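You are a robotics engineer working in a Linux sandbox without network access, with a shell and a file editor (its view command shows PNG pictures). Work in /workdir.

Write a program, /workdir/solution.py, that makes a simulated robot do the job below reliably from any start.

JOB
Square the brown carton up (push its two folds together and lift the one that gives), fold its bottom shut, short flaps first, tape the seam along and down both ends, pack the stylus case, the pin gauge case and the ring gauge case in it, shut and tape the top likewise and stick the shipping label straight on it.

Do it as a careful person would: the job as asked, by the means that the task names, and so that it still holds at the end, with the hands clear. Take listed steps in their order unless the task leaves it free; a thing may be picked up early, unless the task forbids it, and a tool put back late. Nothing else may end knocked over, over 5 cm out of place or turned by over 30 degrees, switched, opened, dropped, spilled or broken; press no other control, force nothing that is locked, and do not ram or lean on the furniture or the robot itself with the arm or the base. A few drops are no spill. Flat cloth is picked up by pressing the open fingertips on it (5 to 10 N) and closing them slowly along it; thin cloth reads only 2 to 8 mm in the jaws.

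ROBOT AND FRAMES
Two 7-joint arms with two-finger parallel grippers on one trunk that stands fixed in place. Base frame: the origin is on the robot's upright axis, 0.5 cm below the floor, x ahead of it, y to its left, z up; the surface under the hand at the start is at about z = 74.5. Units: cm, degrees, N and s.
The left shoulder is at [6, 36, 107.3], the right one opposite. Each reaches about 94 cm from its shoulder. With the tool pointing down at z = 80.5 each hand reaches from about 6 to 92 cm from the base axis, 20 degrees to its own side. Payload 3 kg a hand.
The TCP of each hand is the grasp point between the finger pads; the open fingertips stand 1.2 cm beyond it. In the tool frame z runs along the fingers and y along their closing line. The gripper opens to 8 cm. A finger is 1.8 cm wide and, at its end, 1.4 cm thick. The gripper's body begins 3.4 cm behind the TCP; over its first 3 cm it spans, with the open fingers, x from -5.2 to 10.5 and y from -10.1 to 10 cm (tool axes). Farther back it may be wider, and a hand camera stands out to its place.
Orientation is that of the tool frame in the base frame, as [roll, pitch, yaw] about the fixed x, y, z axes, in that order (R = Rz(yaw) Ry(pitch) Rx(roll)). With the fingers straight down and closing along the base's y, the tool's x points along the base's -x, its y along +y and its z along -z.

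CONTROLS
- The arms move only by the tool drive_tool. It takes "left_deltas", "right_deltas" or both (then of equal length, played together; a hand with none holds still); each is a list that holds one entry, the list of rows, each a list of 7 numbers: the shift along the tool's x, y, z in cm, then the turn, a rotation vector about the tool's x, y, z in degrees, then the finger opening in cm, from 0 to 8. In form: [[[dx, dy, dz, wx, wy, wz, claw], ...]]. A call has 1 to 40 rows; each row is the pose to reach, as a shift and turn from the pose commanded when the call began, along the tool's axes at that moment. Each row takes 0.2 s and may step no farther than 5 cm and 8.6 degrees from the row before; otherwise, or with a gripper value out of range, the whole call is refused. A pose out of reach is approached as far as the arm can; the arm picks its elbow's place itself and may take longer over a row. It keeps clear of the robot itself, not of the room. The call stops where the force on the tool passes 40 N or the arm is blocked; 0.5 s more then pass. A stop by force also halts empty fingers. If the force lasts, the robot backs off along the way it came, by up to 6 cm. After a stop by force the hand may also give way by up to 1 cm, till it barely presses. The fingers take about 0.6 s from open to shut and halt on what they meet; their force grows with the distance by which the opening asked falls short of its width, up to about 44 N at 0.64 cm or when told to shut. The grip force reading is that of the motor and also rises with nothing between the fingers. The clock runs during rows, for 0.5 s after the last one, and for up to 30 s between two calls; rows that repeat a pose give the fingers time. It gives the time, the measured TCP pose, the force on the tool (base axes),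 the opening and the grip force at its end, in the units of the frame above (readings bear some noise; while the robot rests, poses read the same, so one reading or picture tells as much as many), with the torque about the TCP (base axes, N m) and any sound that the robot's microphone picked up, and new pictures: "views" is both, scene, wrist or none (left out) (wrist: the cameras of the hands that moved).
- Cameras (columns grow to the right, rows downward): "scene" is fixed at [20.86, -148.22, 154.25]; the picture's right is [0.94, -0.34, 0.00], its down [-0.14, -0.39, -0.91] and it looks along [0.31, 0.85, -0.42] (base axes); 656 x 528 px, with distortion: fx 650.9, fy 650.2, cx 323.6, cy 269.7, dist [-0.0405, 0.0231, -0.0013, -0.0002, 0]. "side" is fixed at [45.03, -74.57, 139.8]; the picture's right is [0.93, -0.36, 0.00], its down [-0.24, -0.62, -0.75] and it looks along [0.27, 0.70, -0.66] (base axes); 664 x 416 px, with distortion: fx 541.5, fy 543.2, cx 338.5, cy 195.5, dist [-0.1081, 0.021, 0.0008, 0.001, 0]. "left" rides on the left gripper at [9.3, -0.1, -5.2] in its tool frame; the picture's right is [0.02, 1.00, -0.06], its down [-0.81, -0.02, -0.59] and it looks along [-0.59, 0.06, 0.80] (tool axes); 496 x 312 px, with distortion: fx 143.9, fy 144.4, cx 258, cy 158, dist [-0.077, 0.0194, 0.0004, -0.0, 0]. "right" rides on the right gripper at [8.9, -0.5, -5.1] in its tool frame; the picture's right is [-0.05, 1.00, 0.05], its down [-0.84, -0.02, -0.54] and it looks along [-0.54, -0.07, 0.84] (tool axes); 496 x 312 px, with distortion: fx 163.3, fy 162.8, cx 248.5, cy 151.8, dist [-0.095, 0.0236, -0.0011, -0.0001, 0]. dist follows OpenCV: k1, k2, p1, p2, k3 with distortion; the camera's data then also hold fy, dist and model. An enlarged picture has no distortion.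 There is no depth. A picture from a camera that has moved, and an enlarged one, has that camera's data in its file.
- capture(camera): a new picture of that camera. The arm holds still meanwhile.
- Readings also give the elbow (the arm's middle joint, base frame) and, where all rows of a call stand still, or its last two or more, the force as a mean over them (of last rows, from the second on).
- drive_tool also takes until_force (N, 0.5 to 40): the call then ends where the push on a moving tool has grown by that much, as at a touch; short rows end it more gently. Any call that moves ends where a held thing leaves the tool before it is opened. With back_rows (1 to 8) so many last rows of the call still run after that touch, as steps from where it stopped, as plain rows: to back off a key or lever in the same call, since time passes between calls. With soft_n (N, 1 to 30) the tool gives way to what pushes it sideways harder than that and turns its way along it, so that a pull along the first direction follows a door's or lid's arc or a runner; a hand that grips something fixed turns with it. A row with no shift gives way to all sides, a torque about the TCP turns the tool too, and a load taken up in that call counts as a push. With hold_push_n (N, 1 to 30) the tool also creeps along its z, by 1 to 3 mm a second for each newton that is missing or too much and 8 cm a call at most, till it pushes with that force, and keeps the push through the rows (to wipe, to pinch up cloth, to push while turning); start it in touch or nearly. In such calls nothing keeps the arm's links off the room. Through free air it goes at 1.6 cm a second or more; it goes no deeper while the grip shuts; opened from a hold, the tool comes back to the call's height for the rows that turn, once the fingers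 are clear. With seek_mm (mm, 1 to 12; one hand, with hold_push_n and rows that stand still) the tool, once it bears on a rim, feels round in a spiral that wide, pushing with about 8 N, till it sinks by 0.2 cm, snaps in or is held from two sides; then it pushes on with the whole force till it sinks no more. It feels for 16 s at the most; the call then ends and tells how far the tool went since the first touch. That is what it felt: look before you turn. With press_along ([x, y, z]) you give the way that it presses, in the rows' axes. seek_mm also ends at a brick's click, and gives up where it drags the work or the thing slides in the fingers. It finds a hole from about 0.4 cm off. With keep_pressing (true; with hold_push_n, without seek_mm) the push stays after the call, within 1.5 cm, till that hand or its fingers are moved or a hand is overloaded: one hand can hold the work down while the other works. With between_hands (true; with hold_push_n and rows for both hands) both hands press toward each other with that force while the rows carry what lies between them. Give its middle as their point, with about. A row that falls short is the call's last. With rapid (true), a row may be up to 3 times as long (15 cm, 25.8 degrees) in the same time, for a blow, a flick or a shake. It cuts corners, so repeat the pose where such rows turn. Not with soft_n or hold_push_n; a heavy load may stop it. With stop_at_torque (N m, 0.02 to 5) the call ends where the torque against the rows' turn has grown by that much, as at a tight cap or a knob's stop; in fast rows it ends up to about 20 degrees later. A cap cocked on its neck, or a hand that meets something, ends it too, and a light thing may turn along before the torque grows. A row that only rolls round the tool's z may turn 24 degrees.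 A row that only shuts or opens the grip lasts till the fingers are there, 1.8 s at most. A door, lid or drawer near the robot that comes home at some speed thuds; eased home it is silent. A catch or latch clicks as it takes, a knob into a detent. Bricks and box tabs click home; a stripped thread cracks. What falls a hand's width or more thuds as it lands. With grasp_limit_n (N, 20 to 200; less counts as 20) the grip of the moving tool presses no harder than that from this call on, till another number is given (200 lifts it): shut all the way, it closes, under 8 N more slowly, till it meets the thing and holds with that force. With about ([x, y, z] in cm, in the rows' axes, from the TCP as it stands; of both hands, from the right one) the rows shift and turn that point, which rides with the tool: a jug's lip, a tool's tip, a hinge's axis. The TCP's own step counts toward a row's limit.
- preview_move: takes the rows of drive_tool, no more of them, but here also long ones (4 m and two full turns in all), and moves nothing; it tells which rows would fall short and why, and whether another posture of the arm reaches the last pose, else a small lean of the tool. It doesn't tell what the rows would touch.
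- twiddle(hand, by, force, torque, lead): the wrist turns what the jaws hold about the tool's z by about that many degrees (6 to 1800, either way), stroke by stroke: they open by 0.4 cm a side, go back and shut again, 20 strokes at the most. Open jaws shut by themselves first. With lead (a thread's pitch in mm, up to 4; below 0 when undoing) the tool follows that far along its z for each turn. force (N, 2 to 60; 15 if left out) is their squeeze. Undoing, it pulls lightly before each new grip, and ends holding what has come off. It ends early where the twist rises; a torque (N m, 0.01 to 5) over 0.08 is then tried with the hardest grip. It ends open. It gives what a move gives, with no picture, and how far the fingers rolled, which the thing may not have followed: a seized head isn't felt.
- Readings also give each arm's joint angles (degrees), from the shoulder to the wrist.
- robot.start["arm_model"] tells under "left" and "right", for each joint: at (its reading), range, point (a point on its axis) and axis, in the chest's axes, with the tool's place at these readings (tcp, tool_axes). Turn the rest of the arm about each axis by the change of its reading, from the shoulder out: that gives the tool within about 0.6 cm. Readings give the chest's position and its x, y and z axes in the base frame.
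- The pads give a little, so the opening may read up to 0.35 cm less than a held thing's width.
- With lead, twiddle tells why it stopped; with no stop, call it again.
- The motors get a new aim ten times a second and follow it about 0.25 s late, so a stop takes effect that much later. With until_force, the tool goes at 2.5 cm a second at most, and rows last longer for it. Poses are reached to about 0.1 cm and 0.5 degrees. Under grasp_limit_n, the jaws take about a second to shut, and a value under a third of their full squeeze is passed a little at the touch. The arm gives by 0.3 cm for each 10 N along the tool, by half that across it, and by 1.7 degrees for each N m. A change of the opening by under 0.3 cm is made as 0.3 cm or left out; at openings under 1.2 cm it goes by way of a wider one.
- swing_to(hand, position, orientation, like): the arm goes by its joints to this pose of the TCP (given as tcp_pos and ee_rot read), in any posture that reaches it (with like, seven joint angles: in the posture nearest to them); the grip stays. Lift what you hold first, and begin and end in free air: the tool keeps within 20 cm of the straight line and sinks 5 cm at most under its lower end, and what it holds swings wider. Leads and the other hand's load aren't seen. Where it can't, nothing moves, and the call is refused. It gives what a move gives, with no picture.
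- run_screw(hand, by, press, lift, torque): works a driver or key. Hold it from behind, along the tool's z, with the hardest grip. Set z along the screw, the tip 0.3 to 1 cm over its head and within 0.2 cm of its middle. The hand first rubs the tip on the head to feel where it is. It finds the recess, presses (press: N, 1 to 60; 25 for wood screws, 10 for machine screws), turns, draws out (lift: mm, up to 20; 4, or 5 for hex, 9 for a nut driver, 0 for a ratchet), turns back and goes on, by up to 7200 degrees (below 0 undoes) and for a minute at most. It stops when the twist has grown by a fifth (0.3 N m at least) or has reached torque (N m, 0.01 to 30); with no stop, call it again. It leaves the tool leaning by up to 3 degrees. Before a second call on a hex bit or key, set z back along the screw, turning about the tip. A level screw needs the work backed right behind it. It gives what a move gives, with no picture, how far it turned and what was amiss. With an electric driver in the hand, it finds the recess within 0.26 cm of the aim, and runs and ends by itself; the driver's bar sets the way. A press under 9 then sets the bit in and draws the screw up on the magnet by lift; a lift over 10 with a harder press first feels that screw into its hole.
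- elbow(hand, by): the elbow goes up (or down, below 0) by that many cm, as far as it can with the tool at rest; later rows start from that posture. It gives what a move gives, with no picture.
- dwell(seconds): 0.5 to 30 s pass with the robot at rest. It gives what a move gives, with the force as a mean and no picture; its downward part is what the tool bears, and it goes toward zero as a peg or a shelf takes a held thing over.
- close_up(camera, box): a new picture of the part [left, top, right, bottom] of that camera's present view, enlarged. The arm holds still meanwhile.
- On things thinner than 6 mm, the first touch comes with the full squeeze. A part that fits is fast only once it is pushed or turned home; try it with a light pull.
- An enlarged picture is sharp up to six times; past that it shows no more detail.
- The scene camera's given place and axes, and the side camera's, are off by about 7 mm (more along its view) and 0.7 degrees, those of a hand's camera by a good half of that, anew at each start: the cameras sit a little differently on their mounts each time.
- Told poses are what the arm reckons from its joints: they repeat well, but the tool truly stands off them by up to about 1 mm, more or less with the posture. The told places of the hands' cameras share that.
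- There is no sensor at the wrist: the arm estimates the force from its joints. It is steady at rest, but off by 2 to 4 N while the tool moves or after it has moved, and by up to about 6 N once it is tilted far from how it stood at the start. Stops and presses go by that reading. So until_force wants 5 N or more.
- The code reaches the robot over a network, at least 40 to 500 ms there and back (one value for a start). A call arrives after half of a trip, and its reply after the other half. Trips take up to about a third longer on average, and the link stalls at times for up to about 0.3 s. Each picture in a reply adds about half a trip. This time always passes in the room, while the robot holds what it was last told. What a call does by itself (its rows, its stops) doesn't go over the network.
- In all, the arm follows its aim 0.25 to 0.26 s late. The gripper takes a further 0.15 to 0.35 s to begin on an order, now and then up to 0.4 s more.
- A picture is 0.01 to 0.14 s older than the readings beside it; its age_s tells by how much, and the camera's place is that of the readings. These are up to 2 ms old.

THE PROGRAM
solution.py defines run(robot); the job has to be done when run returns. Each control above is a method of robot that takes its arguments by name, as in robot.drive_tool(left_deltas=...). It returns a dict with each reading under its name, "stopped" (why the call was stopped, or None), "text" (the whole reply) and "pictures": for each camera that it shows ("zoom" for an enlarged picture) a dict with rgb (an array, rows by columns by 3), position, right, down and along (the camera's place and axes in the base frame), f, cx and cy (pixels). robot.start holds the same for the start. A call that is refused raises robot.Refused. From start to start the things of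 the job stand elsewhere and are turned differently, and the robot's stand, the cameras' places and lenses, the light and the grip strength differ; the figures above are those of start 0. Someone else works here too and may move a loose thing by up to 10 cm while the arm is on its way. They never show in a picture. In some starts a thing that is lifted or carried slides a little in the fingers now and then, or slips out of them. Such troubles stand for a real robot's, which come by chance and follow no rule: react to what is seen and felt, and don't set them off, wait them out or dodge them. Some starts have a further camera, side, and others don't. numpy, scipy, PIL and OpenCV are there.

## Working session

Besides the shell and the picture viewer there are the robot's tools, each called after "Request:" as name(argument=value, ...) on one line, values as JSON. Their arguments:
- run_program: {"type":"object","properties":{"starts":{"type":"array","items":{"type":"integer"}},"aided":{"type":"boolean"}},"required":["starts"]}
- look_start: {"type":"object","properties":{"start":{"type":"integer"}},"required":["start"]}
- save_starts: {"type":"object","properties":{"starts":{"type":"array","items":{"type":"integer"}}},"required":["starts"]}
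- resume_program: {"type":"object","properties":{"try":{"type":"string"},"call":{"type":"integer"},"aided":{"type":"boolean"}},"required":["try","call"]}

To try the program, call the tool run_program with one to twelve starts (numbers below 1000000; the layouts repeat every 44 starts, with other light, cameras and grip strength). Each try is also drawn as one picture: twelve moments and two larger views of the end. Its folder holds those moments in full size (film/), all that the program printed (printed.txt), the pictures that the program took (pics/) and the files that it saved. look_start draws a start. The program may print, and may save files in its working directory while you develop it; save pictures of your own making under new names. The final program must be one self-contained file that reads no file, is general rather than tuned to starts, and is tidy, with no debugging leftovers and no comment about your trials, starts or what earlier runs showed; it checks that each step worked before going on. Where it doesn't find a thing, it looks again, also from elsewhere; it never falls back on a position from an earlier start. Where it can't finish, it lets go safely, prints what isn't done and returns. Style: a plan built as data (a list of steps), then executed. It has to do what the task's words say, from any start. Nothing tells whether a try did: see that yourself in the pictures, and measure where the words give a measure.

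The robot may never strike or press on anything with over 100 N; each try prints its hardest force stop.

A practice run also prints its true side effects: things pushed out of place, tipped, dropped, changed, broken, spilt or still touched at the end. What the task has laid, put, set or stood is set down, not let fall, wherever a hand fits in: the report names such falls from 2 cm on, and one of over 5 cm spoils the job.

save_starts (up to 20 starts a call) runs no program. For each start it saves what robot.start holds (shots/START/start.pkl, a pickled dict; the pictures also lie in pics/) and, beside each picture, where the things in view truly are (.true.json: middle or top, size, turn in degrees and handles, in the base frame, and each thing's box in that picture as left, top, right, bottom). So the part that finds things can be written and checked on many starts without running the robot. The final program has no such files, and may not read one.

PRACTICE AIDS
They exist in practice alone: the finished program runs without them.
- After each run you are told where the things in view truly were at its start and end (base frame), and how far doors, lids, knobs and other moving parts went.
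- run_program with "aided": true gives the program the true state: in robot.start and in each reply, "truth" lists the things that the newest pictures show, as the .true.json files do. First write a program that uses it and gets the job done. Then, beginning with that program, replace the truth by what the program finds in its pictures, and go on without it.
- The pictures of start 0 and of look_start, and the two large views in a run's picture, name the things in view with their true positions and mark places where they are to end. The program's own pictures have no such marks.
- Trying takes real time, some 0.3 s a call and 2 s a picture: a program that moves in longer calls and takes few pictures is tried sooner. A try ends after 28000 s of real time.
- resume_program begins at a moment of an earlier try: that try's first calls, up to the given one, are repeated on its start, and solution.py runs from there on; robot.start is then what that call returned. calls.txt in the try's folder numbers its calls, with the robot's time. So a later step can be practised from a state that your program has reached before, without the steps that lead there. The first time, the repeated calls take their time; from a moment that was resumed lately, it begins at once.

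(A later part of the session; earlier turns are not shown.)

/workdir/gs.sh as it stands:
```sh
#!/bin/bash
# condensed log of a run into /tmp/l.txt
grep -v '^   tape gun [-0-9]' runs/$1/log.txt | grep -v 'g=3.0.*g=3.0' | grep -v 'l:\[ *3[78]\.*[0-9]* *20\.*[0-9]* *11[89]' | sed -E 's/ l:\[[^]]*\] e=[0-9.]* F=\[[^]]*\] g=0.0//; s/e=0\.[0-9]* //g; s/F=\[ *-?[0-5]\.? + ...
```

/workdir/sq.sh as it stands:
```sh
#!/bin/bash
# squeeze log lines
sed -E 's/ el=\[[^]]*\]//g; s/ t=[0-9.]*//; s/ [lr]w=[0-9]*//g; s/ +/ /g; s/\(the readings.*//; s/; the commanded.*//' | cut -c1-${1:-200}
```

```bash
cd /workdir && cat src/60_job.py
```

```text
# ---------------------------------------------------------------- looking, travelling and carrying

def twist(hand, T):
    """By how many degrees a pose turns the wrist farther than is easy."""
    arm = bearing(T[:3, 3] - SHOULDER[hand])
    return max(abs(wrap(SIDE[hand] * (bearing(np.cross(T[:3, 1], Z)) - arm) + 30)) - 110, 0)


def underway(A, B, share):
    """A pose between two others that never turns the hand through facing backward."""
    a, b = (cv2.Rodrigues(T[:3, :3] @ down(0).T)[0] for T in (A, B))
    return pose(A[:3, 3] + share * (B[:3, 3] - A[:3, 3]), cv2.Rodrigues(a + share * (b - a))[0] @ down(0))


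def likely(name, known, matches, scale=50):
    """Matches of a thing, marked down by how far they are from where it was."""
    return [(score - min(change(name, known, values) / scale, .25), values) for score, values in matches]


class Load(namedtuple('Load', 'name grasp values')):
    """A thing in a hand, with the hand's pose in the thing's frame and the values with which it lay."""

    def bodies(self):
        return [apply(inverse(self.grasp), body) for body in KINDS[self.name].bulk(np.r_[0, 0, 0, 0, self.values[4:]])]


class Worker:
    """Knows the bench and the carton, and moves the hands and the things about between them."""

    def __init__(self, robot):
        self.rig = Rig(robot)
        self.bench = self.size = self.carton = None
        self.state, self.rim = 'flat', 0
        self.held, self.lost, self.gun_home = {}, [], None
        self.attempt = self.searches = 0

    def shape(self, state):
        return flat_carton if state == 'flat' else open_carton(self.size, self.rim, state == 'lying')

    def bodies(self):
        return self.shape(self.state)(self.carton)

    def frame(self, yaw=None):
        """The carton's frame; of its two likes the one that points nearest to a yaw."""
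        if yaw is not None:
            self.carton[2] = yaw + wrap(self.carton[2] - yaw, 180)
        return frame_of(self.carton)

    def way_to(self, hand, station):
        """A way for a hand and its load over the top of everything on the bench."""
        ceiling = max(np.concatenate(self.bodies())[:, 2].max(), self.carton[3] + 8) + 3 + 2.5 * (hand in self.held)
        start, (goal, opening) = self.rig.aim[hand], station
        points = np.concatenate([hand_points(8)] + (self.held[hand].bodies() if hand in self.held else []))

        def raised(T, longest):
            return within(hand, shifted(T, max(ceiling - apply(T, points)[:, 2].min(), 0) * Z), longest)
        A, B = raised(start, 69), raised(goal, 69)
        return [A] + [(raised(underway(A, B, k / 4), 66), opening) for k in (1, 2, 3)] + [B, goal]

    def low_way(self, hand, station):
        """A way that only just clears what stands on the bench. The gun is too heavy to be carried over the work."""
        points = np.r_[hand_points(8), skin(self.held[hand].bodies())]
        way = np.array([within(hand, underway(self.rig.aim[hand], station[0], share), 68) for share in np.linspace(0, 1, 11)])
        swept = spread(way, points)
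        tops = np.maximum(self.bench.heights(self.others(GUN), 2), self.bench.z)[cells(swept)]
        lifts = ndimage.maximum_filter((tops + 5.5 - swept[..., 2]).max(1).clip(0), 3)
        return [within(hand, shifted(T, lift * Z), 69) for T, lift in zip(way, lifts)] + [station]

    def travel(self, goals):
        """Take hands to their stations. An arm that can't follow in a line, or gets wound up, goes by its joints."""
        rig, pace = self.rig, (14, 30) if self.held else (20, 42)
        ways = {hand: self.way_to(hand, goal) for hand, goal in goals.items() if max(apart(rig.aim[hand], goal[0])) > .5}

        def unwind(hand):
            high = within(hand, shifted(ways[hand][-2], 13 * Z), 64)
            with suppress(OutOfReach):
                rig.move({hand: within(hand, shifted(rig.aim[hand], (high - rig.aim[hand])[2, 3] * Z), 69)}, *pace)
            rig.swing(hand, high)
        heavy = [hand for hand, load in self.held.items() if load.name == GUN]
        try:
            if ways:
                rig.move({hand: self.low_way(hand, goals[hand]) if hand in heavy else way for hand, way in ways.items()}, *pace)
            hands = [hand for hand in ways if rig.winding(hand)[0] > 125 and hand not in heavy]
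            for hand in hands:
                with suppress(Refusal):
                    unwind(hand)
        except OutOfReach:
            hands = sorted(ways, key=lambda hand: -goals[hand][0][2, 3])
            for hand in hands:
                self.travel({hand: goals[hand]}) if len(hands) > 1 else unwind(hand)
        for hand in hands:
            if max(apart(rig.aim[hand], goals[hand][0])) > .5:
                rig.move({hand: [(ways[hand][-2], goals[hand][1]), ways[hand][-1]]}, *pace)
        if any(np.linalg.norm(rig.force(hand)) > 20 for hand in ways):
            raise Failed('a hand has met something on its way')

    def lookout(self, hand, aside=0):
        """Where a hand waits and watches the carton."""
        x, y, _, z = self.carton[:4]
        place = [max(x - 18, 38), y + SIDE[hand] * (28 + aside), z + 40]
        return pose(place, rot(Z, -35 * SIDE[hand]) @ rot(Y, -16) @ down(0)), 0

    def reach(self, hand, goal, opening, route=()):
        """Take one hand to a pose, while the other keeps out of its way and clear of a route of the carton."""
        other = OTHER[hand]
        across = [goal[1, 3]] + [frame[1, 3] + 6 * SIDE[other] for frame in route]
        aside = max(0, *(SIDE[other] * (y - self.carton[1]) + 4 for y in across))
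        self.travel({hand: (goal, opening), other: self.lookout(other, aside)})

    def rest(self):
        self.travel({hand: self.lookout(hand) for hand in HANDS})
        for hand in HANDS:
            if self.rig.winding(hand).max() > 75:
                self.rig.swing(hand, self.rig.aim[hand])

    def watch(self, slack=(0, 0, 0), states=()):
        """Step back and see how the carton and the things stand now.

        Slack is for the carton's corners and flaps, and states are others that it may have got into."""
        def match(state):
            _, start = search(self.shape(state), self.carton, 'card', views, radius, range(-turn, turn + 1, 6), cell=1)
            return *fit(self.shape(state), start, (3, 3, 15, 0, *slack), 'card', views, (3, 2, 1.4, 1, .6, .4)), state
        for back, radius, turn, enough in ((0, 12, 36, .5), (1, 20, 36, .45), (1.5, 32, 90, .37)):
            self.rest()
            if back:
                self.rig.move({hand: shifted(self.rig.aim[hand], np.multiply([-3, 4 * SIDE[hand], 7], back)) for hand in HANDS})
            views = [self.rig.look(hand) for hand in HANDS]
            support, values, state = strongest(map(match, (self.state, *states)))
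            self.report('carton', support, values, self.shape(state), views)
            if support > enough:
                self.carton, self.state = values, state
                return self.review(views)
        raise Failed('the carton does not stand as it should')

    def report(self, *_):
        pass

    def without(self, views, name):
        """The views with the carton and all things but one left out."""
        things = self.bench.things
        others = self.bodies() + self.bench.bulk(set(things) - {name, FEEDER}) + KINDS[FEEDER].shape(things[FEEDER])
        return [view.without(others) for view in views]

    def review(self, views):
        """Follow the loose things that are no longer where they were."""
        for name in set(self.bench.things) - {FEEDER}:
            kind, values = KINDS[name], self.bench.things[name]
            clear = [view for view in self.without(views, name) if view.read(view.clear, skin(kind.shape(values))).mean() > .9]
            if clear:
                here, there = (find_near(kind, values, clear, radius) for radius in (1, 13))
                if there[0] > max(here[0] + .15, .45):
                    self.bench.things[name] = there[1]
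                    self.report(name + ' moved', *there, kind.shape, clear)

    def sight(self, hand, name):
        """Look at a thing from a hand near it, and tell how far it is from lying as it did."""
        kind, known = KINDS[name], self.bench.things[name]
        view, = self.without([self.rig.look(hand)], name)
        matches = [find_near(kind, known, [view], 2), *find_fallen(kind, known, [view.without(self.bench.leaflet)], 16)]
        score, values = self.identify(name, likely(name, known, matches), [hand])
        if score < (.9 if change(name, known, values) < 1.5 else 1):
            self.seek(name, (score, values))
            return np.inf
        values[2] = known[2] + wrap(values[2] - known[2], symmetry_of(kind, values))
        self.bench.things[name] = values
        return change(name, known, values)

    def seek(self, name, *doubtful):
        """Search the whole bench for a better match of a thing, and tell whether it is clearly seen."""
        kind, known, views = KINDS[name], self.bench.things[name], self.without(self.overview(self.searches), name)
        self.searches += 1
        matches = find_anywhere(kind, views, self.carton, True) + find_fallen(kind, known, views, 26)
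        best = self.identify(name, likely(name, known, matches, 300), hidden=self.bodies())
        score, self.bench.things[name] = strongest([best, *doubtful])
        return score > 1.1

    def vantages(self, name):
        """For each hand the pose from which it sees a thing best past the carton, as (cost, hand, pose)."""
        points = np.concatenate(KINDS[name].bulk(self.bench.things[name]))[::3]
        middle, forms = (points.min(0) + points.max(0)) / 2, np.array(list(product(range(-60, 61, 15), range(10, 56, 5))))
        for hand in HANDS:
            tools = np.array([eyeing(middle, bearing(middle - SHOULDER[hand]) + turn, slant, 36) for turn, slant in forms])
            rays = np.linspace(points, spread(tools, CAMERA[None]), 20, axis=2)
            costs = (self.hindrance(hand, tools, 8, name) + 10 * self.bench.crowding(self.bodies(), rays, (1,)).mean(1)
                     + strain(hand, tools[:, None], 30, 64) + abs(forms) @ [.01, .04] + .5 * (hand == LEFT))
            yield costs.min(), hand, tools[costs.argmin()]

    def overview(self, count):
        """Pictures of the whole bench from both hands, the near part first; with each count from another place."""
        views, (x, y, z) = [], ((38, -4, 119), (43, -13, 117), (41, 5, 121))[count % 3]
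        for pitch in (-8, 18):
            stations = {hand: (pose([x, y + 24 * SIDE[hand], z], rot(Z, yaw) @ rot(Y, -pitch) @ down(0)), 0)
                        for hand, yaw in ((LEFT, -20), (RIGHT, 0))}
            self.rig.move(stations) if views or self.carton is None else self.travel(stations)
            views += [self.rig.look(hand) for hand in HANDS]
        return views

    def identify(self, name, matches, hands=HANDS, hidden=()):
        """Pick a thing out of its matches: the best ones are refined in enlarged pictures, which add to their scores."""
        def examine(score, values):
            self.report(name, score, values, kind.shape, [])
            colour = kind.colours[int(values[5])]
            views = [self.rig.look(hand, np.concatenate(kind.shape(values))).without(hidden) for hand in hands]
            support, values = strongest(fit(kind.shape, start, [1, 1, 10, 0, .05], colour, views, (1, .6, .4, .3))
                                        for start in (values, search(kind.shape, values, colour, views, 3, range(-12, 13, 4))[1]))
            self.report(name, support, values, kind.shape, views)
            return score + support, values
        kind, matches = KINDS[name], sorted(matches, key=lambda match: -match[0])
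        rivals = [(score, values) for k, (score, values) in enumerate(matches)
                  if score > matches[0][0] - .25 and all(change(name, better, values) > 2 for _, better in matches[:k])]
        best = strongest(examine(*rival) for rival in rivals[:5])
        if name == GUN and best[0] < 1:  # its red handle alone matches either way round and on any face
            twins = [examine(rivals[0][0], np.r_[best[1][:2], wrap(best[1][2] + turn), best[1][3:5], face])
                     for turn, face in product((0, 180), range(len(kind.colours)))]
            best = strongest((score - .3 * (score < .95 and values[5] == UPRIGHT), values) for score, values in [best, *twins])
        self.report(name + ' found', *best, None, [])
        return best

    # ------------------------------------------------------------ loose things

    def others(self, name):
        return self.bench.leaflet + self.bodies() + self.bench.bulk(set(self.bench.things) - {name})

    def hindrance(self, hand, tools, opening, name):
        """What speaks against each of some poses of a hand at a thing."""
        tools, bodies = np.array(tools), self.others(name)
        wrists = tools[:, None, :3, 3] - 20.7 * tools[:, None, :3, 2]
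        forearms = wrists + np.linspace(.1, .4, 8)[:, None] * (SHOULDER[hand] + 11 * Z - wrists) - 9 * Z
        points = np.concatenate([spread(tools, hand_points(opening)), forearms], 1)
        return (30 * self.bench.crowding(bodies, points, (0, 1, 2)) ** 3 + 30 * (points[..., 2].min(1) < self.bench.z + .2)
                + strain(hand, tools[:, None], 27, 67) ** 3 / 2 + np.array([twist(hand, T) for T in tools]) / 4)

    def grasps(self, name, by=(0, 0)):
        """Ways to take a thing, shifted or not, as (cost, hand, grasp in its frame, opening), the best first."""
        values = self.bench.things[name] + [*by, 0, 0, 0, 0]
        if name == GUN:
            tool = frame_of(values)[None] @ gun_grasp()
            cost = self.hindrance(RIGHT, tool, 6, name)[0] + 6 * strain(RIGHT, tool, 0, 66) + 99 * values[5]
            return [(cost, RIGHT, gun_grasp(), 6)]
        length, width, height = measures(name, values)
        forms = list(product(range(0, 360, symmetry_of(KINDS[name], values)), range(-45, 21, 5), (0, -12, 12), (-.22, 0, .22)))
        grasps = [level(0, 0, height - .45 + abs(roll) / 30, yaw) @ pose(share * length * X, rot(X, roll) @ rot(Y, -pitch) @ down(0))
                  for yaw, pitch, roll, share in forms]
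        awkward = np.array([abs(pitch) / 20 + abs(roll) / 4 + 3 * (share + .22) for _, pitch, roll, share in forms])
        found = []
        for hand, opening in product(HANDS, (min(width + 3, 8), width + 1.4)):
            costs = self.hindrance(hand, frame_of(values) @ grasps, opening, name) + awkward + (opening < width + 2)
            found += [(cost + (hand == RIGHT), hand, grasp, opening) for cost, grasp in zip(costs, grasps)]
        return sorted(found, key=lambda way: way[0])

    def take(self, name):
        """Pick a thing up. Gives the hand."""
        rig = self.rig
        for hand, load in self.held.items():
            if load.name == name:
                return hand
        for count in range(8):
            cost, hand, grasp, opening = self.grasps(name)[0]
            if cost > 11:
                self.free_up(name)
                continue
            goal = frame_of(self.bench.things[name]) @ grasp
            self.reach(hand, within(hand, shifted(goal @ pose(-4 * Z), (11 if name == GUN else 5) * Z), 69), 8)
            if self.sight(hand, name) > 1.5 + count * (name in CASES):
                continue
            values = self.bench.things[name]
            goal = frame_of(values) @ grasp
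            rig.move({hand: [(goal @ pose(-4 * Z), opening)] * 3}, 8)
            if not rig.move({hand: goal}, 6, until_force=12):
                widths = np.array([measures(name, np.r_[values[:5], over])[1] for over in (0, 1)])
                if abs(rig.clasp(hand, measures(name, values)[1]) / widths - 1).min() < .22:
                    self.held[hand] = Load(name, grasp, self.bench.things.pop(name))
                    if name == GUN and self.gun_home is None:
                        self.gun_home = values
                    rig.move({hand: shifted(goal @ pose(-2 * Z), 4 * Z)}, 8)
                    return hand
                rig.grip(hand, opening)
            rig.move({hand: goal @ pose(-5 * Z)})
        raise Failed(f'the {name} could not be picked up')

    def set_down(self, hand, values):
        """Put what a hand holds on the bench."""
        rig, (name, grasp, _) = self.rig, self.held[hand]
        if grasp[0, 2] > .9:
            values = self.lay_over()
        else:
            goal = frame_of(values) @ grasp
            self.reach(hand, shifted(goal, 3 * Z), 0)
            rig.move({hand: shifted(goal, -.15 * Z)}, 2.5, until_force=8)
        rig.grip(hand, min(rig.opening(hand) + 3, 8))
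        del self.held[hand]
        self.bench.things[name] = values.copy()
        rig.move({hand: rig.aim[hand] @ pose(-6 * Z)})

    def butt_hold(self, by=(0, 0)):
        """The best way to take the gun, shifted or not, by its handle's end."""
        values = self.bench.things[GUN] + [*by, 0, 0, 0, 0]
        forms = np.array(list(product((0, 180), range(-35, 36, 5), range(-24, 25, 6) if self.gun_home is None else [0])))
        holds = [pose(BUTT + abs(roll) / 30 * Z, rot(X, roll) @ rot(Y, -pitch) @ down(back + 180 * values[5]))
                 for back, pitch, roll in forms]
        tools = frame_of(values) @ holds
        costs = (self.hindrance(RIGHT, tools, 6, GUN) + abs(forms) @ [.03, .03, .15]
                 + 30 * self.bench.crowding(KINDS[GUN].bulk(values)[1:], spread(tools, hand_points(6)), (1,)))
        return costs.min(), RIGHT, holds[costs.argmin()], 6

    def far_holds(self, name):
        """Ways to drag a thing: with the shut fingertips on its top, or the gun by its handle's end."""
        values = self.bench.things[name]
        length, width, height = measures(name, values)
        frame, tops = frame_of(values), [(3 * abs(share), [share * (length - width), 0, height]) for share in (0, -.4, .4)]
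        if name == GUN:
            tops = [(10, [*KINDS[GUN].bulk(np.r_[0, 0, 0, 0, values[4:]])[1].mean(0)[:2] * [.95, .7], 5.8])]
            yield self.butt_hold()
        for hand, (cost, top) in product(HANDS, tops):
            point = apply(frame, top)
            yaw = bearing(point - SHOULDER[hand])
            forms = list(product((0, -30, 30, -60, 60, 90), range(-10, 41, 5)))
            tools = [touching(rot(Z, yaw - SIDE[hand] * turn) @ rot(Y, -pitch) @ down(0), point, -Z) for turn, pitch in forms]
            costs = self.hindrance(hand, tools, 0, name) + np.abs(forms).sum(1) / 30 + cost
            yield costs.min(), hand, inverse(frame) @ tools[costs.argmin()], 0

    def free_up(self, name):
        """Bring a thing that no hand can pick up to where one can."""
        values, fallen = self.bench.things[name], name == GUN and self.gun_home is not None
        cost, hand, hold, opening = min(self.far_holds(name), key=lambda way: way[0])
        eye, above = hand, shifted(frame_of(values) @ hold @ pose(-5 * Z), (14 if name == GUN else 6) * Z)
        if fallen:
            _, eye, above = min(self.vantages(name), key=lambda way: way[0])
        self.reach(eye, within(eye, above, 69), 8)
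        if self.sight(eye, name) > 1.5 + fallen:
            return
        on_edge = values[5] in (ROLL_UP, ROLL_DOWN)
        if fallen and self.bench.crowding(self.bodies(), skin(KINDS[GUN].bulk(values)), (7 if on_edge or cost > 25 else 1,)):
            self.settle(needs_to_stand_clear(self.size, self.rim))
        elif on_edge:
            self.tip_gun(hand)
        elif fallen and opening:
            self.right_gun(hold)
        else:
            self.draw_near(name, hand, hold, opening)

    def tip_gun(self, hand):
        """Push the gun that stands on edge over onto its plate, in a rising stroke that keeps it from sliding."""
        values = self.bench.things[GUN]
        frame, push = frame_of(values), heading(values[2] + (90 if values[5] == ROLL_UP else -90))
        turn = rot(np.cross(push, Z), 12) @ down(wrap(values[2] + 90, 180))
        way = [touching(turn, apply(frame, [11.8, 0, 10 + .55 * by]) + by * push, push) for by in (-6.5, 4.5)]
        self.reach(hand, way[0], 2)
        self.rig.move({hand: [way[1], shifted(way[1], 4 * Z)]}, 5)
        values[:2], values[5] = values[:2] + 7 * push[:2], UPRIGHT

    def right_gun(self, hold):
        """Lift the fallen gun by its handle's end, so that it swings down in a light grip, and lay it back right side up."""
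        rig, values = self.rig, self.bench.things[GUN]
        goal, yaw = frame_of(values) @ hold, bearing(np.cross(hold[:3, 1], Z))
        self.reach(RIGHT, goal @ pose(-4 * Z), 6)
        if rig.move({RIGHT: goal}, 6, until_force=12) or rig.clasp(RIGHT, measures(GUN, values)[1], grasp_limit_n=20) < 1:
            raise Failed('the tape gun is not between the fingers')
        hanging = pose(BUTT, rot(Y, -90) @ down(yaw + 180 * values[5]))
        self.held[RIGHT] = Load(GUN, hanging, self.bench.things.pop(GUN))
        rig.move({RIGHT: [within(RIGHT, frame_of(values) @ pose([along, 0, up], down(yaw)), 65) for along, up in ((0, 18), (9, 33))]}, 8)
        rig.grip(RIGHT, 0, grasp_limit_n=200)
        self.set_down(RIGHT, self.gun_home)

    def lay_over(self):
        """Let the hanging gun down on a free spot, its head first. Gives the values with which it comes to lie."""
        bench, turn = self.bench, rot(Y, 90) @ self.held[RIGHT].grasp[:3, :3]
        way = [shifted(lay_gun(turn, 75), 3 * Z)] + [lay_gun(turn, slope) for slope in range(70, -1, -5)]
        spots = np.array([upright_at(*spot, bench.z) for spot in product(range(42, 72, 4), range(-72, -20, 4), range(-60, 121, 20))])
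        frames = np.array([frame_of(values) for values in spots])
        points = spread(frames, np.concatenate(GUN_PARTS) * [1.3, 1, 0])
        costs = (sum(self.hindrance(RIGHT, frames @ T, 6, GUN) for T in (way[0], way[7], way[-1], gun_grasp()))
                 + 20 * bench.crowding(self.others(GUN), points, (2, 5, 9)) + bench.clutter[cells(points)].sum(1)
                 + bench.overhang(points - 12 * bench.edge[0]) + np.linalg.norm((spots - self.gun_home)[:, :3] / [20, 20, 60], axis=1))
        way = list(frames[costs.argmin()] @ way)
        self.reach(RIGHT, way[0], 0)
        self.rig.move({RIGHT: way}, 6)
        return spots[costs.argmin()]

    def draw_near(self, name, hand, hold, opening):
        """Drag a thing to where it is easier to take, which is mostly toward the robot."""
        rig, bench, values = self.rig, self.bench, self.bench.things[name]
        goal, fallen = frame_of(values) @ hold, name == GUN and not opening
        turns, lengths = (range(-180, 180, 20), (8, 14, 22)) if fallen else (range(-80, 81, 20), [14 if opening else 9])
        points = np.r_[lowest(skin(KINDS[name].bulk(values))), sweep([(goal, 0)])]

        def cost(by):
            ways = self.grasps(name, by[:2])[:1] + ([self.butt_hold(by[:2])] if fallen else [])
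            return (min(15, *(way[0] for way in ways)) / 10 + bench.overhang(points + by) / 10
                    + bench.crowding(self.others(name), np.linspace(points, points + by, 6)[1:], (0, 0, 1, 3)).sum()
                    + strain(hand, shifted(goal, by)[None], 24, 67) / 3
                    + np.linalg.norm(values[:2] + by[:2] - (self.gun_home if fallen else SHOULDER[hand])[:2]) / 100)
        pull = min((-length * heading(bearing(goal[:3, 3] - SHOULDER[hand]) + turn) for turn, length in product(turns, lengths)), key=cost)
        if fallen:
            self.reach(hand, shifted(goal, 4 * Z), 0)
        if opening:
            rig.move({hand: [(goal @ pose(-4 * Z), opening), goal]}, 6)
            rig.clasp(hand, measures(name, values)[1])
        else:
            rig.move({hand: [(shifted(goal, 2 * Z), 0)] * 3}, 7)
            rig.shift(hand, -3 * Z, .7, until_force=6)
            rig.shift(hand, (-.2 - .15 * fallen) * Z)
        rig.shift(hand, pull, 5)
        rig.grip(hand, opening)
        rig.shift(hand, 4 * Z)
        values[:2] += pull[:2]

    def set_aside(self, name, swept):
        """Put a case down where the work doesn't sweep."""
        hand = self.take(name)
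        start = self.held[hand].values
        places, room = self.bench.free_places(swept, self.bodies() + self.bench.bulk(self.bench.cases()))
        costs = np.linalg.norm(places - [52, 26 * SIDE[hand], self.bench.z], axis=1) / 8 - room
        options = [(costs[k], np.r_[places[k, :2], start[2] + turn, start[3:]])
                   for k in np.argsort(costs)[:60] for turn in range(-90, 91, 30)] + [(20, start)]
        tools = [frame_of(values) @ self.held[hand].grasp for _, values in options]
        costs = (self.hindrance(hand, tools, 8, name) + [cost for cost, _ in options]
                 + [abs(bearing(np.cross(T[:3, 1], Z))) / 60 for T in tools])
        self.set_down(hand, options[costs.argmin()][1])

    # ------------------------------------------------------------ the carton's place

    def settle(self, needs, slack=(0, 0, 0)):
        """Bring the carton to a spot with room for the next stage, setting aside cases that are in the way."""
        flat = self.state == 'flat'
        for _ in range(8):
            start = self.carton[:3].copy()
            goal, swept = self.bench.spot(needs, start, 360 if flat else 180)
            there = np.allclose(goal, start)
            self.report('spot', self.bench.cost, goal, None, [])
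            if not there:
                footing = lowest(apply(inverse(self.frame()), skin(self.bodies()))) * [1, 1, 0]
                route, crossed = self.bench.route(start, goal, footing)
                swept = np.r_[swept, crossed]
            cases = self.bench.in_the_way(swept)
            if cases:
                self.set_aside(min(cases, key=lambda name: self.grasps(name)[0][0]), swept)
            elif there:
                return
            else:
                (self.drag if flat or self.carton[5] > 75 else self.lead)(route)
                self.carton[:3] = goal
            self.watch(slack)
        raise Failed('no room could be made for the carton')

    def best_hold(self, holds, route):
        """The hand and the hold on the carton that follow a route most easily."""
        def cost(choice):
            hand, hold = choice
            tools = np.array([self.frame()] + route) @ hold
            return (self.hindrance(hand, tools, 8, None).max() + strain(hand, tools, 27, 55) / 10
                    + max(abs(bearing(np.cross(T[:3, 1], Z))) for T in tools) / 90)
        return min(product(HANDS, holds), key=cost)

    def drag(self, route):
        """Slide the flat or the folded carton along, with the open fingertips pressed on its middle.

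        It only follows a turn while it slides, so it is turned in small circles. The fingertips bestride the seam
        where they have to hold it shut or to keep the tall carton from tipping."""
        rig, size, top = self.rig, self.size, (self.rim or .8 + .035 * self.size.width) + FINGERTIP
        gaping = self.state == 'standing' and self.carton[6] < 75
        yaws = range(0, 360, 180 if gaping or self.rim > size.height + 1 else 20)
        hand, hold = self.best_hold([pose(top * Z, down(yaw)) for yaw in yaws], route)
        way = [(shifted(self.frame() @ hold, -.45 * Z), 8)]
        if gaping:
            way = placed(shifted(way[0][0] @ pose(FINGERTIP * Z, down(0)), .2 * Z),
                         hold_down(size.width, size.flap, min(self.carton[6], 60), 90, 1))
        self.reach(hand, *moved(way[0], 2 * Z), route)
        rig.move({hand: way}, 2)
        frames = [blend(A, B, share) for A, B in zip([self.frame()] + route, route)
                  for share in np.linspace(0, 1, int(apart(A, B)[1] / 2.5) + 2)[1:]]
        frames = [shifted(frame, heading(22 * apart(self.frame(), frame)[1]) - X) for frame in frames] + route[-1:]
        rig.move({hand: [shifted(frame @ hold, -.45 * Z) for frame in frames]}, 7, 25)
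        rig.shift(hand, 4 * Z)

    def lead(self, route):
        """Slide the standing carton along by one of its long flaps."""
        rig, size = self.rig, self.size
        aside = (size.width / 2 + .2) * sin(self.carton[4]) - (size.flap - 1.2) * sin(self.carton[6])
        holds = [pose([0, side * aside, self.rim + size.flap - 1.2], down(yaw)) for side in (1, -1) for yaw in (0, 180)]
        hand, hold = self.best_hold(holds, route)
        self.reach(hand, shifted(self.frame() @ hold, 4 * Z), 4, route)
        rig.move({hand: self.frame() @ hold}, 6)
        if not .15 < rig.grip(hand, 0) < .9:
            raise Failed('the flap is not between the fingers')
        rig.move({hand: [shifted(frame @ hold, .5 * Z) for frame in [self.frame()] + route] + [route[-1] @ hold]}, 7, 25)
        rig.grip(hand, 4)
        rig.shift(hand, 5 * Z)
```

```bash
cd /workdir && ./gs.sh 130_start113; tail -50 /tmp/l.txt | cut -c1-200; ls runs/130_start113 | tail -n +50 | tr '\n' ' '; cat dev/off.py
```

```text
182
#137 l:[ 54.6 -5.1 103.1] g=4.0 
#138 r:[ 38 -26 115] g=0.0 
 carton 0.73 53.49 1.71 185.33 86.81 62.00 0.00 
 spot 0.41 53.49 1.71 185.33 
#141 l:[52.8 4.4 98.6] g=8.0 r:[ 54.2 -5.7 101.7] g=8.0 
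#142 r:[ 54.2 -5.7 100.1] F=[2 0 8] g=8.0 
#143 l:[53 4.5 92.6] F=[-2 -0 6] g=6.2 
#144 l:[53.1 4.5 92.3] g=6.2 
#145 r:[53.8 -1.2 98.7] g=8.0 
#146 l:[ 53.1 4.5 103.1] g=6.2 
#147 
#148 r:[53.4 2.2 93.3] g=8.0 
#150 r:[53.7 0 97.8] g=8.0 
#151 l:[ 52.7 9 101.7] g=8.0 
#152 l:[53.1 4.5 98.8] F=[-1 -4 8] g=8.0 
#153 r:[ 53.8 -1.5 101.1] g=8.0 
#154 r:[ 38 -26.2 115 ] g=0.0 
#155 l:[53.4 1.2 93.3] F=[-3 -2 7] g=8.0 
#157 l:[53.2 3.3 97.9] g=8.0 
#158 l:[ 53 4.8 101.1] g=8.0 
#159 
 carton 0.38 53.77 2.89 -7.37 92.19 85.00 42.27 
#162 r:[ 35.1 -30.3 122 ] g=0.0 
 carton 0.21 54.14 2.51 -23.65 87.87 85.00 25.97 
#165 r:[ 38 -26.2 115 ] g=0.0 
#166 r:[ 33.5 -32.3 125.5] g=0.0 
 carton 0.14 54.05 2.11 -27.68 87.97 85.00 30.58 
!! Failed('the carton does not stand as it should') ['fold_longs:1908', 'watch:1376']
#174 r:[ 38.1 -26.3 115 ] g=0.0 
 carton 0.41 53.73 2.92 -8.91 93.13 85.00 41.17 
#177 r:[ 35.1 -30.2 122 ] g=0.0 
 carton 0.20 54.90 1.96 -25.82 80.53 85.00 28.85 
#180 r:[ 38 -26.3 115 ] g=0.0 
#181 r:[ 33.6 -32.2 125.5] g=0.0 
 carton 0.18 54.80 2.18 -20.80 81.47 85.00 27.79 
#187 r:[ 38 -26.2 115 ] g=0.0 
 carton 0.35 53.65 3.14 -11.87 93.97 85.00 37.30 
#190 r:[ 35 -30.3 122 ] g=0.0 
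 carton 0.20 54.56 2.33 -24.03 84.27 85.00 26.10 
#193 r:[ 38 -26.2 115 ] g=0.0 
#194 r:[ 33.5 -32.2 125.5] g=0.0 
 carton 0.21 54.69 2.50 -17.72 83.34 85.00 31.04 
#200 r:[ 38 -26.3 115 ] g=0.0 
 carton 0.38 53.72 2.98 -9.51 93.12 85.00 40.86 
#203 r:[ 35 -30.3 122 ] g=0.0 
 carton 0.20 54.51 2.34 -23.86 84.39 85.00 26.04 
#206 r:[ 38 -26.2 115 ] g=0.0 
#207 r:[ 33.5 -32.3 125.5] g=0.0 
 carton 0.15 54.69 1.83 -26.77 82.38 85.00 31.38 
== end (call 209)
fit_176_carton.jpg fit_178_carton.jpg fit_179_carton.jpg fit_182_carton.jpg fit_183_carton.jpg fit_188_carton.jpg fit_189_carton.jpg fit_191_carton.jpg fit_192_carton.jpg fit_195_carton.jpg fit_196_carton.jpg fit_201_carton.jpg fit_202_carton.jpg fit_204_carton.jpg fit_205_carton.jpg fit_208_carton.jpg fit_209_carton.jpg log.txt pics printed.txt rep_022_carton.pkl rep_030_tape.pkl rep_032_label.pkl rep_034_label.pkl rep_036_pin.pkl rep_038_stylus.pkl rep_040_stylus.pkl rep_042_stylus.pkl rep_044_stylus.pkl rep_046_ring.pkl rep_049_stylus.pkl rep_061_ring.pkl rep_073_pin.pkl rep_085_carton.pkl rep_093_carton.pkl rep_111_carton.pkl rep_121_carton.pkl rep_130_carton.pkl rep_140_carton.pkl rep_161_carton.pkl rep_164_carton.pkl rep_168_carton.pkl rep_176_carton.pkl rep_179_carton.pkl rep_183_carton.pkl rep_189_carton.pkl rep_192_carton.pkl rep_196_carton.pkl rep_202_carton.pkl rep_205_carton.pkl rep_209_carton.pkl solution.py state_0.pkl state_1.pkl state_2.pkl state_3.pkl state_4.pkl state_5.pkl state_6.pkl state_7.pkl import sys,glob,json,pickle,time
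sys.path.insert(0,'/workdir/dev')
from PIL import Image
import u
for f in sorted(glob.glob('/workdir/src/*.py')): exec(compile(open(f).read(),f,'exec'))
np.set_printoptions(precision=2,suppress=True,linewidth=200)
def start_view(i,h):
    s=pickle.load(open(f'/workdir/shots/{i}/start.pkl','rb'))
    T=pose(s[h+'_tcp_pos'],Rotation.from_euler('xyz',s[h+'_ee_rot'],degrees=True).as_matrix())
    v=View(s['pictures'][h],T,8,{'mount':np.zeros(6)})
    v.balance(block(range(40,85),range(-70,20),(74,)))
    return v
def draw(v,bodies,im=None,col=(0,255,0),k=1):
    im=cv2.resize(np.uint8(v.picture['rgb']*(.6+.4*v.clear[...,None])),None,fx=k,fy=k,interpolation=cv2.INTER_CUBIC) if im is None else im
    if bodies:
        a,b,s,n=outline(bodies,v);c=np.concatenate(bodies)
        for p in v.pixels(v.flat(c[a]+s*(c[b]-c[a]))):
            if abs(p).max()<5000: cv2.circle(im,tuple(int(x) for x in (p+.5)*k),1,col,-1)
    return im
def crop(v,im,P,k,size=160):
    p=(v.pixels(v.flat(P))+.5)*k;c=(p.min(0)+p.max(0))/2;r=np.ptp(p,axis=0).max()*.7
    s=size/2/r
    return cv2.warpAffine(im,np.array([[s,0,size/2-s*c[0]],[0,s,size/2-s*c[1]]]),(size,size))
def sheet(ims,cols,f='/tmp/m.png'):
    h=max(i.shape[0] for i in ims);w=max(i.shape[1] for i in ims)
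    out=np.zeros((h*((len(ims)-1)//cols+1),w*cols,3),np.uint8)
    for n,i in enumerate(ims):
        if i.ndim==2: i=np.dstack([i]*3)
        out[n//cols*h:n//cols*h+i.shape[0],n%cols*w:n%cols*w+i.shape[1]]=i
    Image.fromarray(out).save(f)
def rep(f):
    what,state,size,rim,prior,values,vs,truth=pickle.load(open(f,'rb')); views=[]
    for pic,tool,clear,eye in vs:
        v=View(pic,tool,0,eye); v.clear=np.float32(clear); views.append(v)
    return dict(what=what,state=state,size=size and Size(*size),rim=rim,prior=prior,values=values,views=views,truth=truth)
def state(run,k):
    d=min(glob.glob(f'/workdir/runs/{run}*'),key=len); st=pickle.load(open(f'{d}/state_{k}.pkl','rb'))[0]
    p=Packer.__new__(Packer); p.__dict__.update(st); p.size=Size(*p.size)
    b=Bench.__new__(Bench); b.__dict__=p.bench; p.bench=b
    b.things={n:np.r_[v,0][:6] for n,v in b.things.items()}; p.__dict__.setdefault('gun_home',None); p.attempt=p.searches=0
    return p
def views_of(d,numbers,opening=0):
    """Views from a run's pics by the numbers in their file names."""
    st=pickle.load(open(d+'/state_2.pkl','rb')); eyes=st[3]; out=[]
    if d not in MOUNTS:
        MOUNTS[d]={}
        vs=pickle.load(open(sorted(glob.glob(d+'/rep_*_carton.pkl'))[0],'rb'))[6]
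        for h,(p,T,_,_) in ((RIGHT,vs[0]),(LEFT,vs[-1])): MOUNTS[d][h]=inverse(pose(p['position'],np.column_stack([p[k] for k in ('right','down','along')])))@T
    for n in numbers:
        f,=glob.glob(f'{d}/pics/{n:03d}_*.png'); p=json.load(open(f[:-3]+'json')); p={k:np.array(v) if isinstance(v,list) else v for k,v in p.items()}
        p['rgb']=np.array(Image.open(f).convert('RGB')); C=pose(p['position'],np.column_stack([p[k] for k in ('right','down','along')]))
        h=f.split('_')[-1][:-4]; h=h if h in HANDS else RIGHT
        out.append(View(p,C@MOUNTS[d][h],opening,eyes[h]))
    return out
MOUNTS={}
def survey_views(d):
    import re,os
    fs=sorted(f for f in os.listdir(d+'/pics') if f.endswith('.png'))
    ns=[(int(f.split('_')[0]),f.split('_')[1][:-4]) for f in fs]; ns=sorted(n for n in ns if n[0]>0)
    groups=[[n for n,_ in ns[i:i+4]] for i in range(len(ns)-4) if [k for _,k in ns[i:i+5]]==['left','right','left','right','zoom']]
    return views_of(d,groups[1])
```

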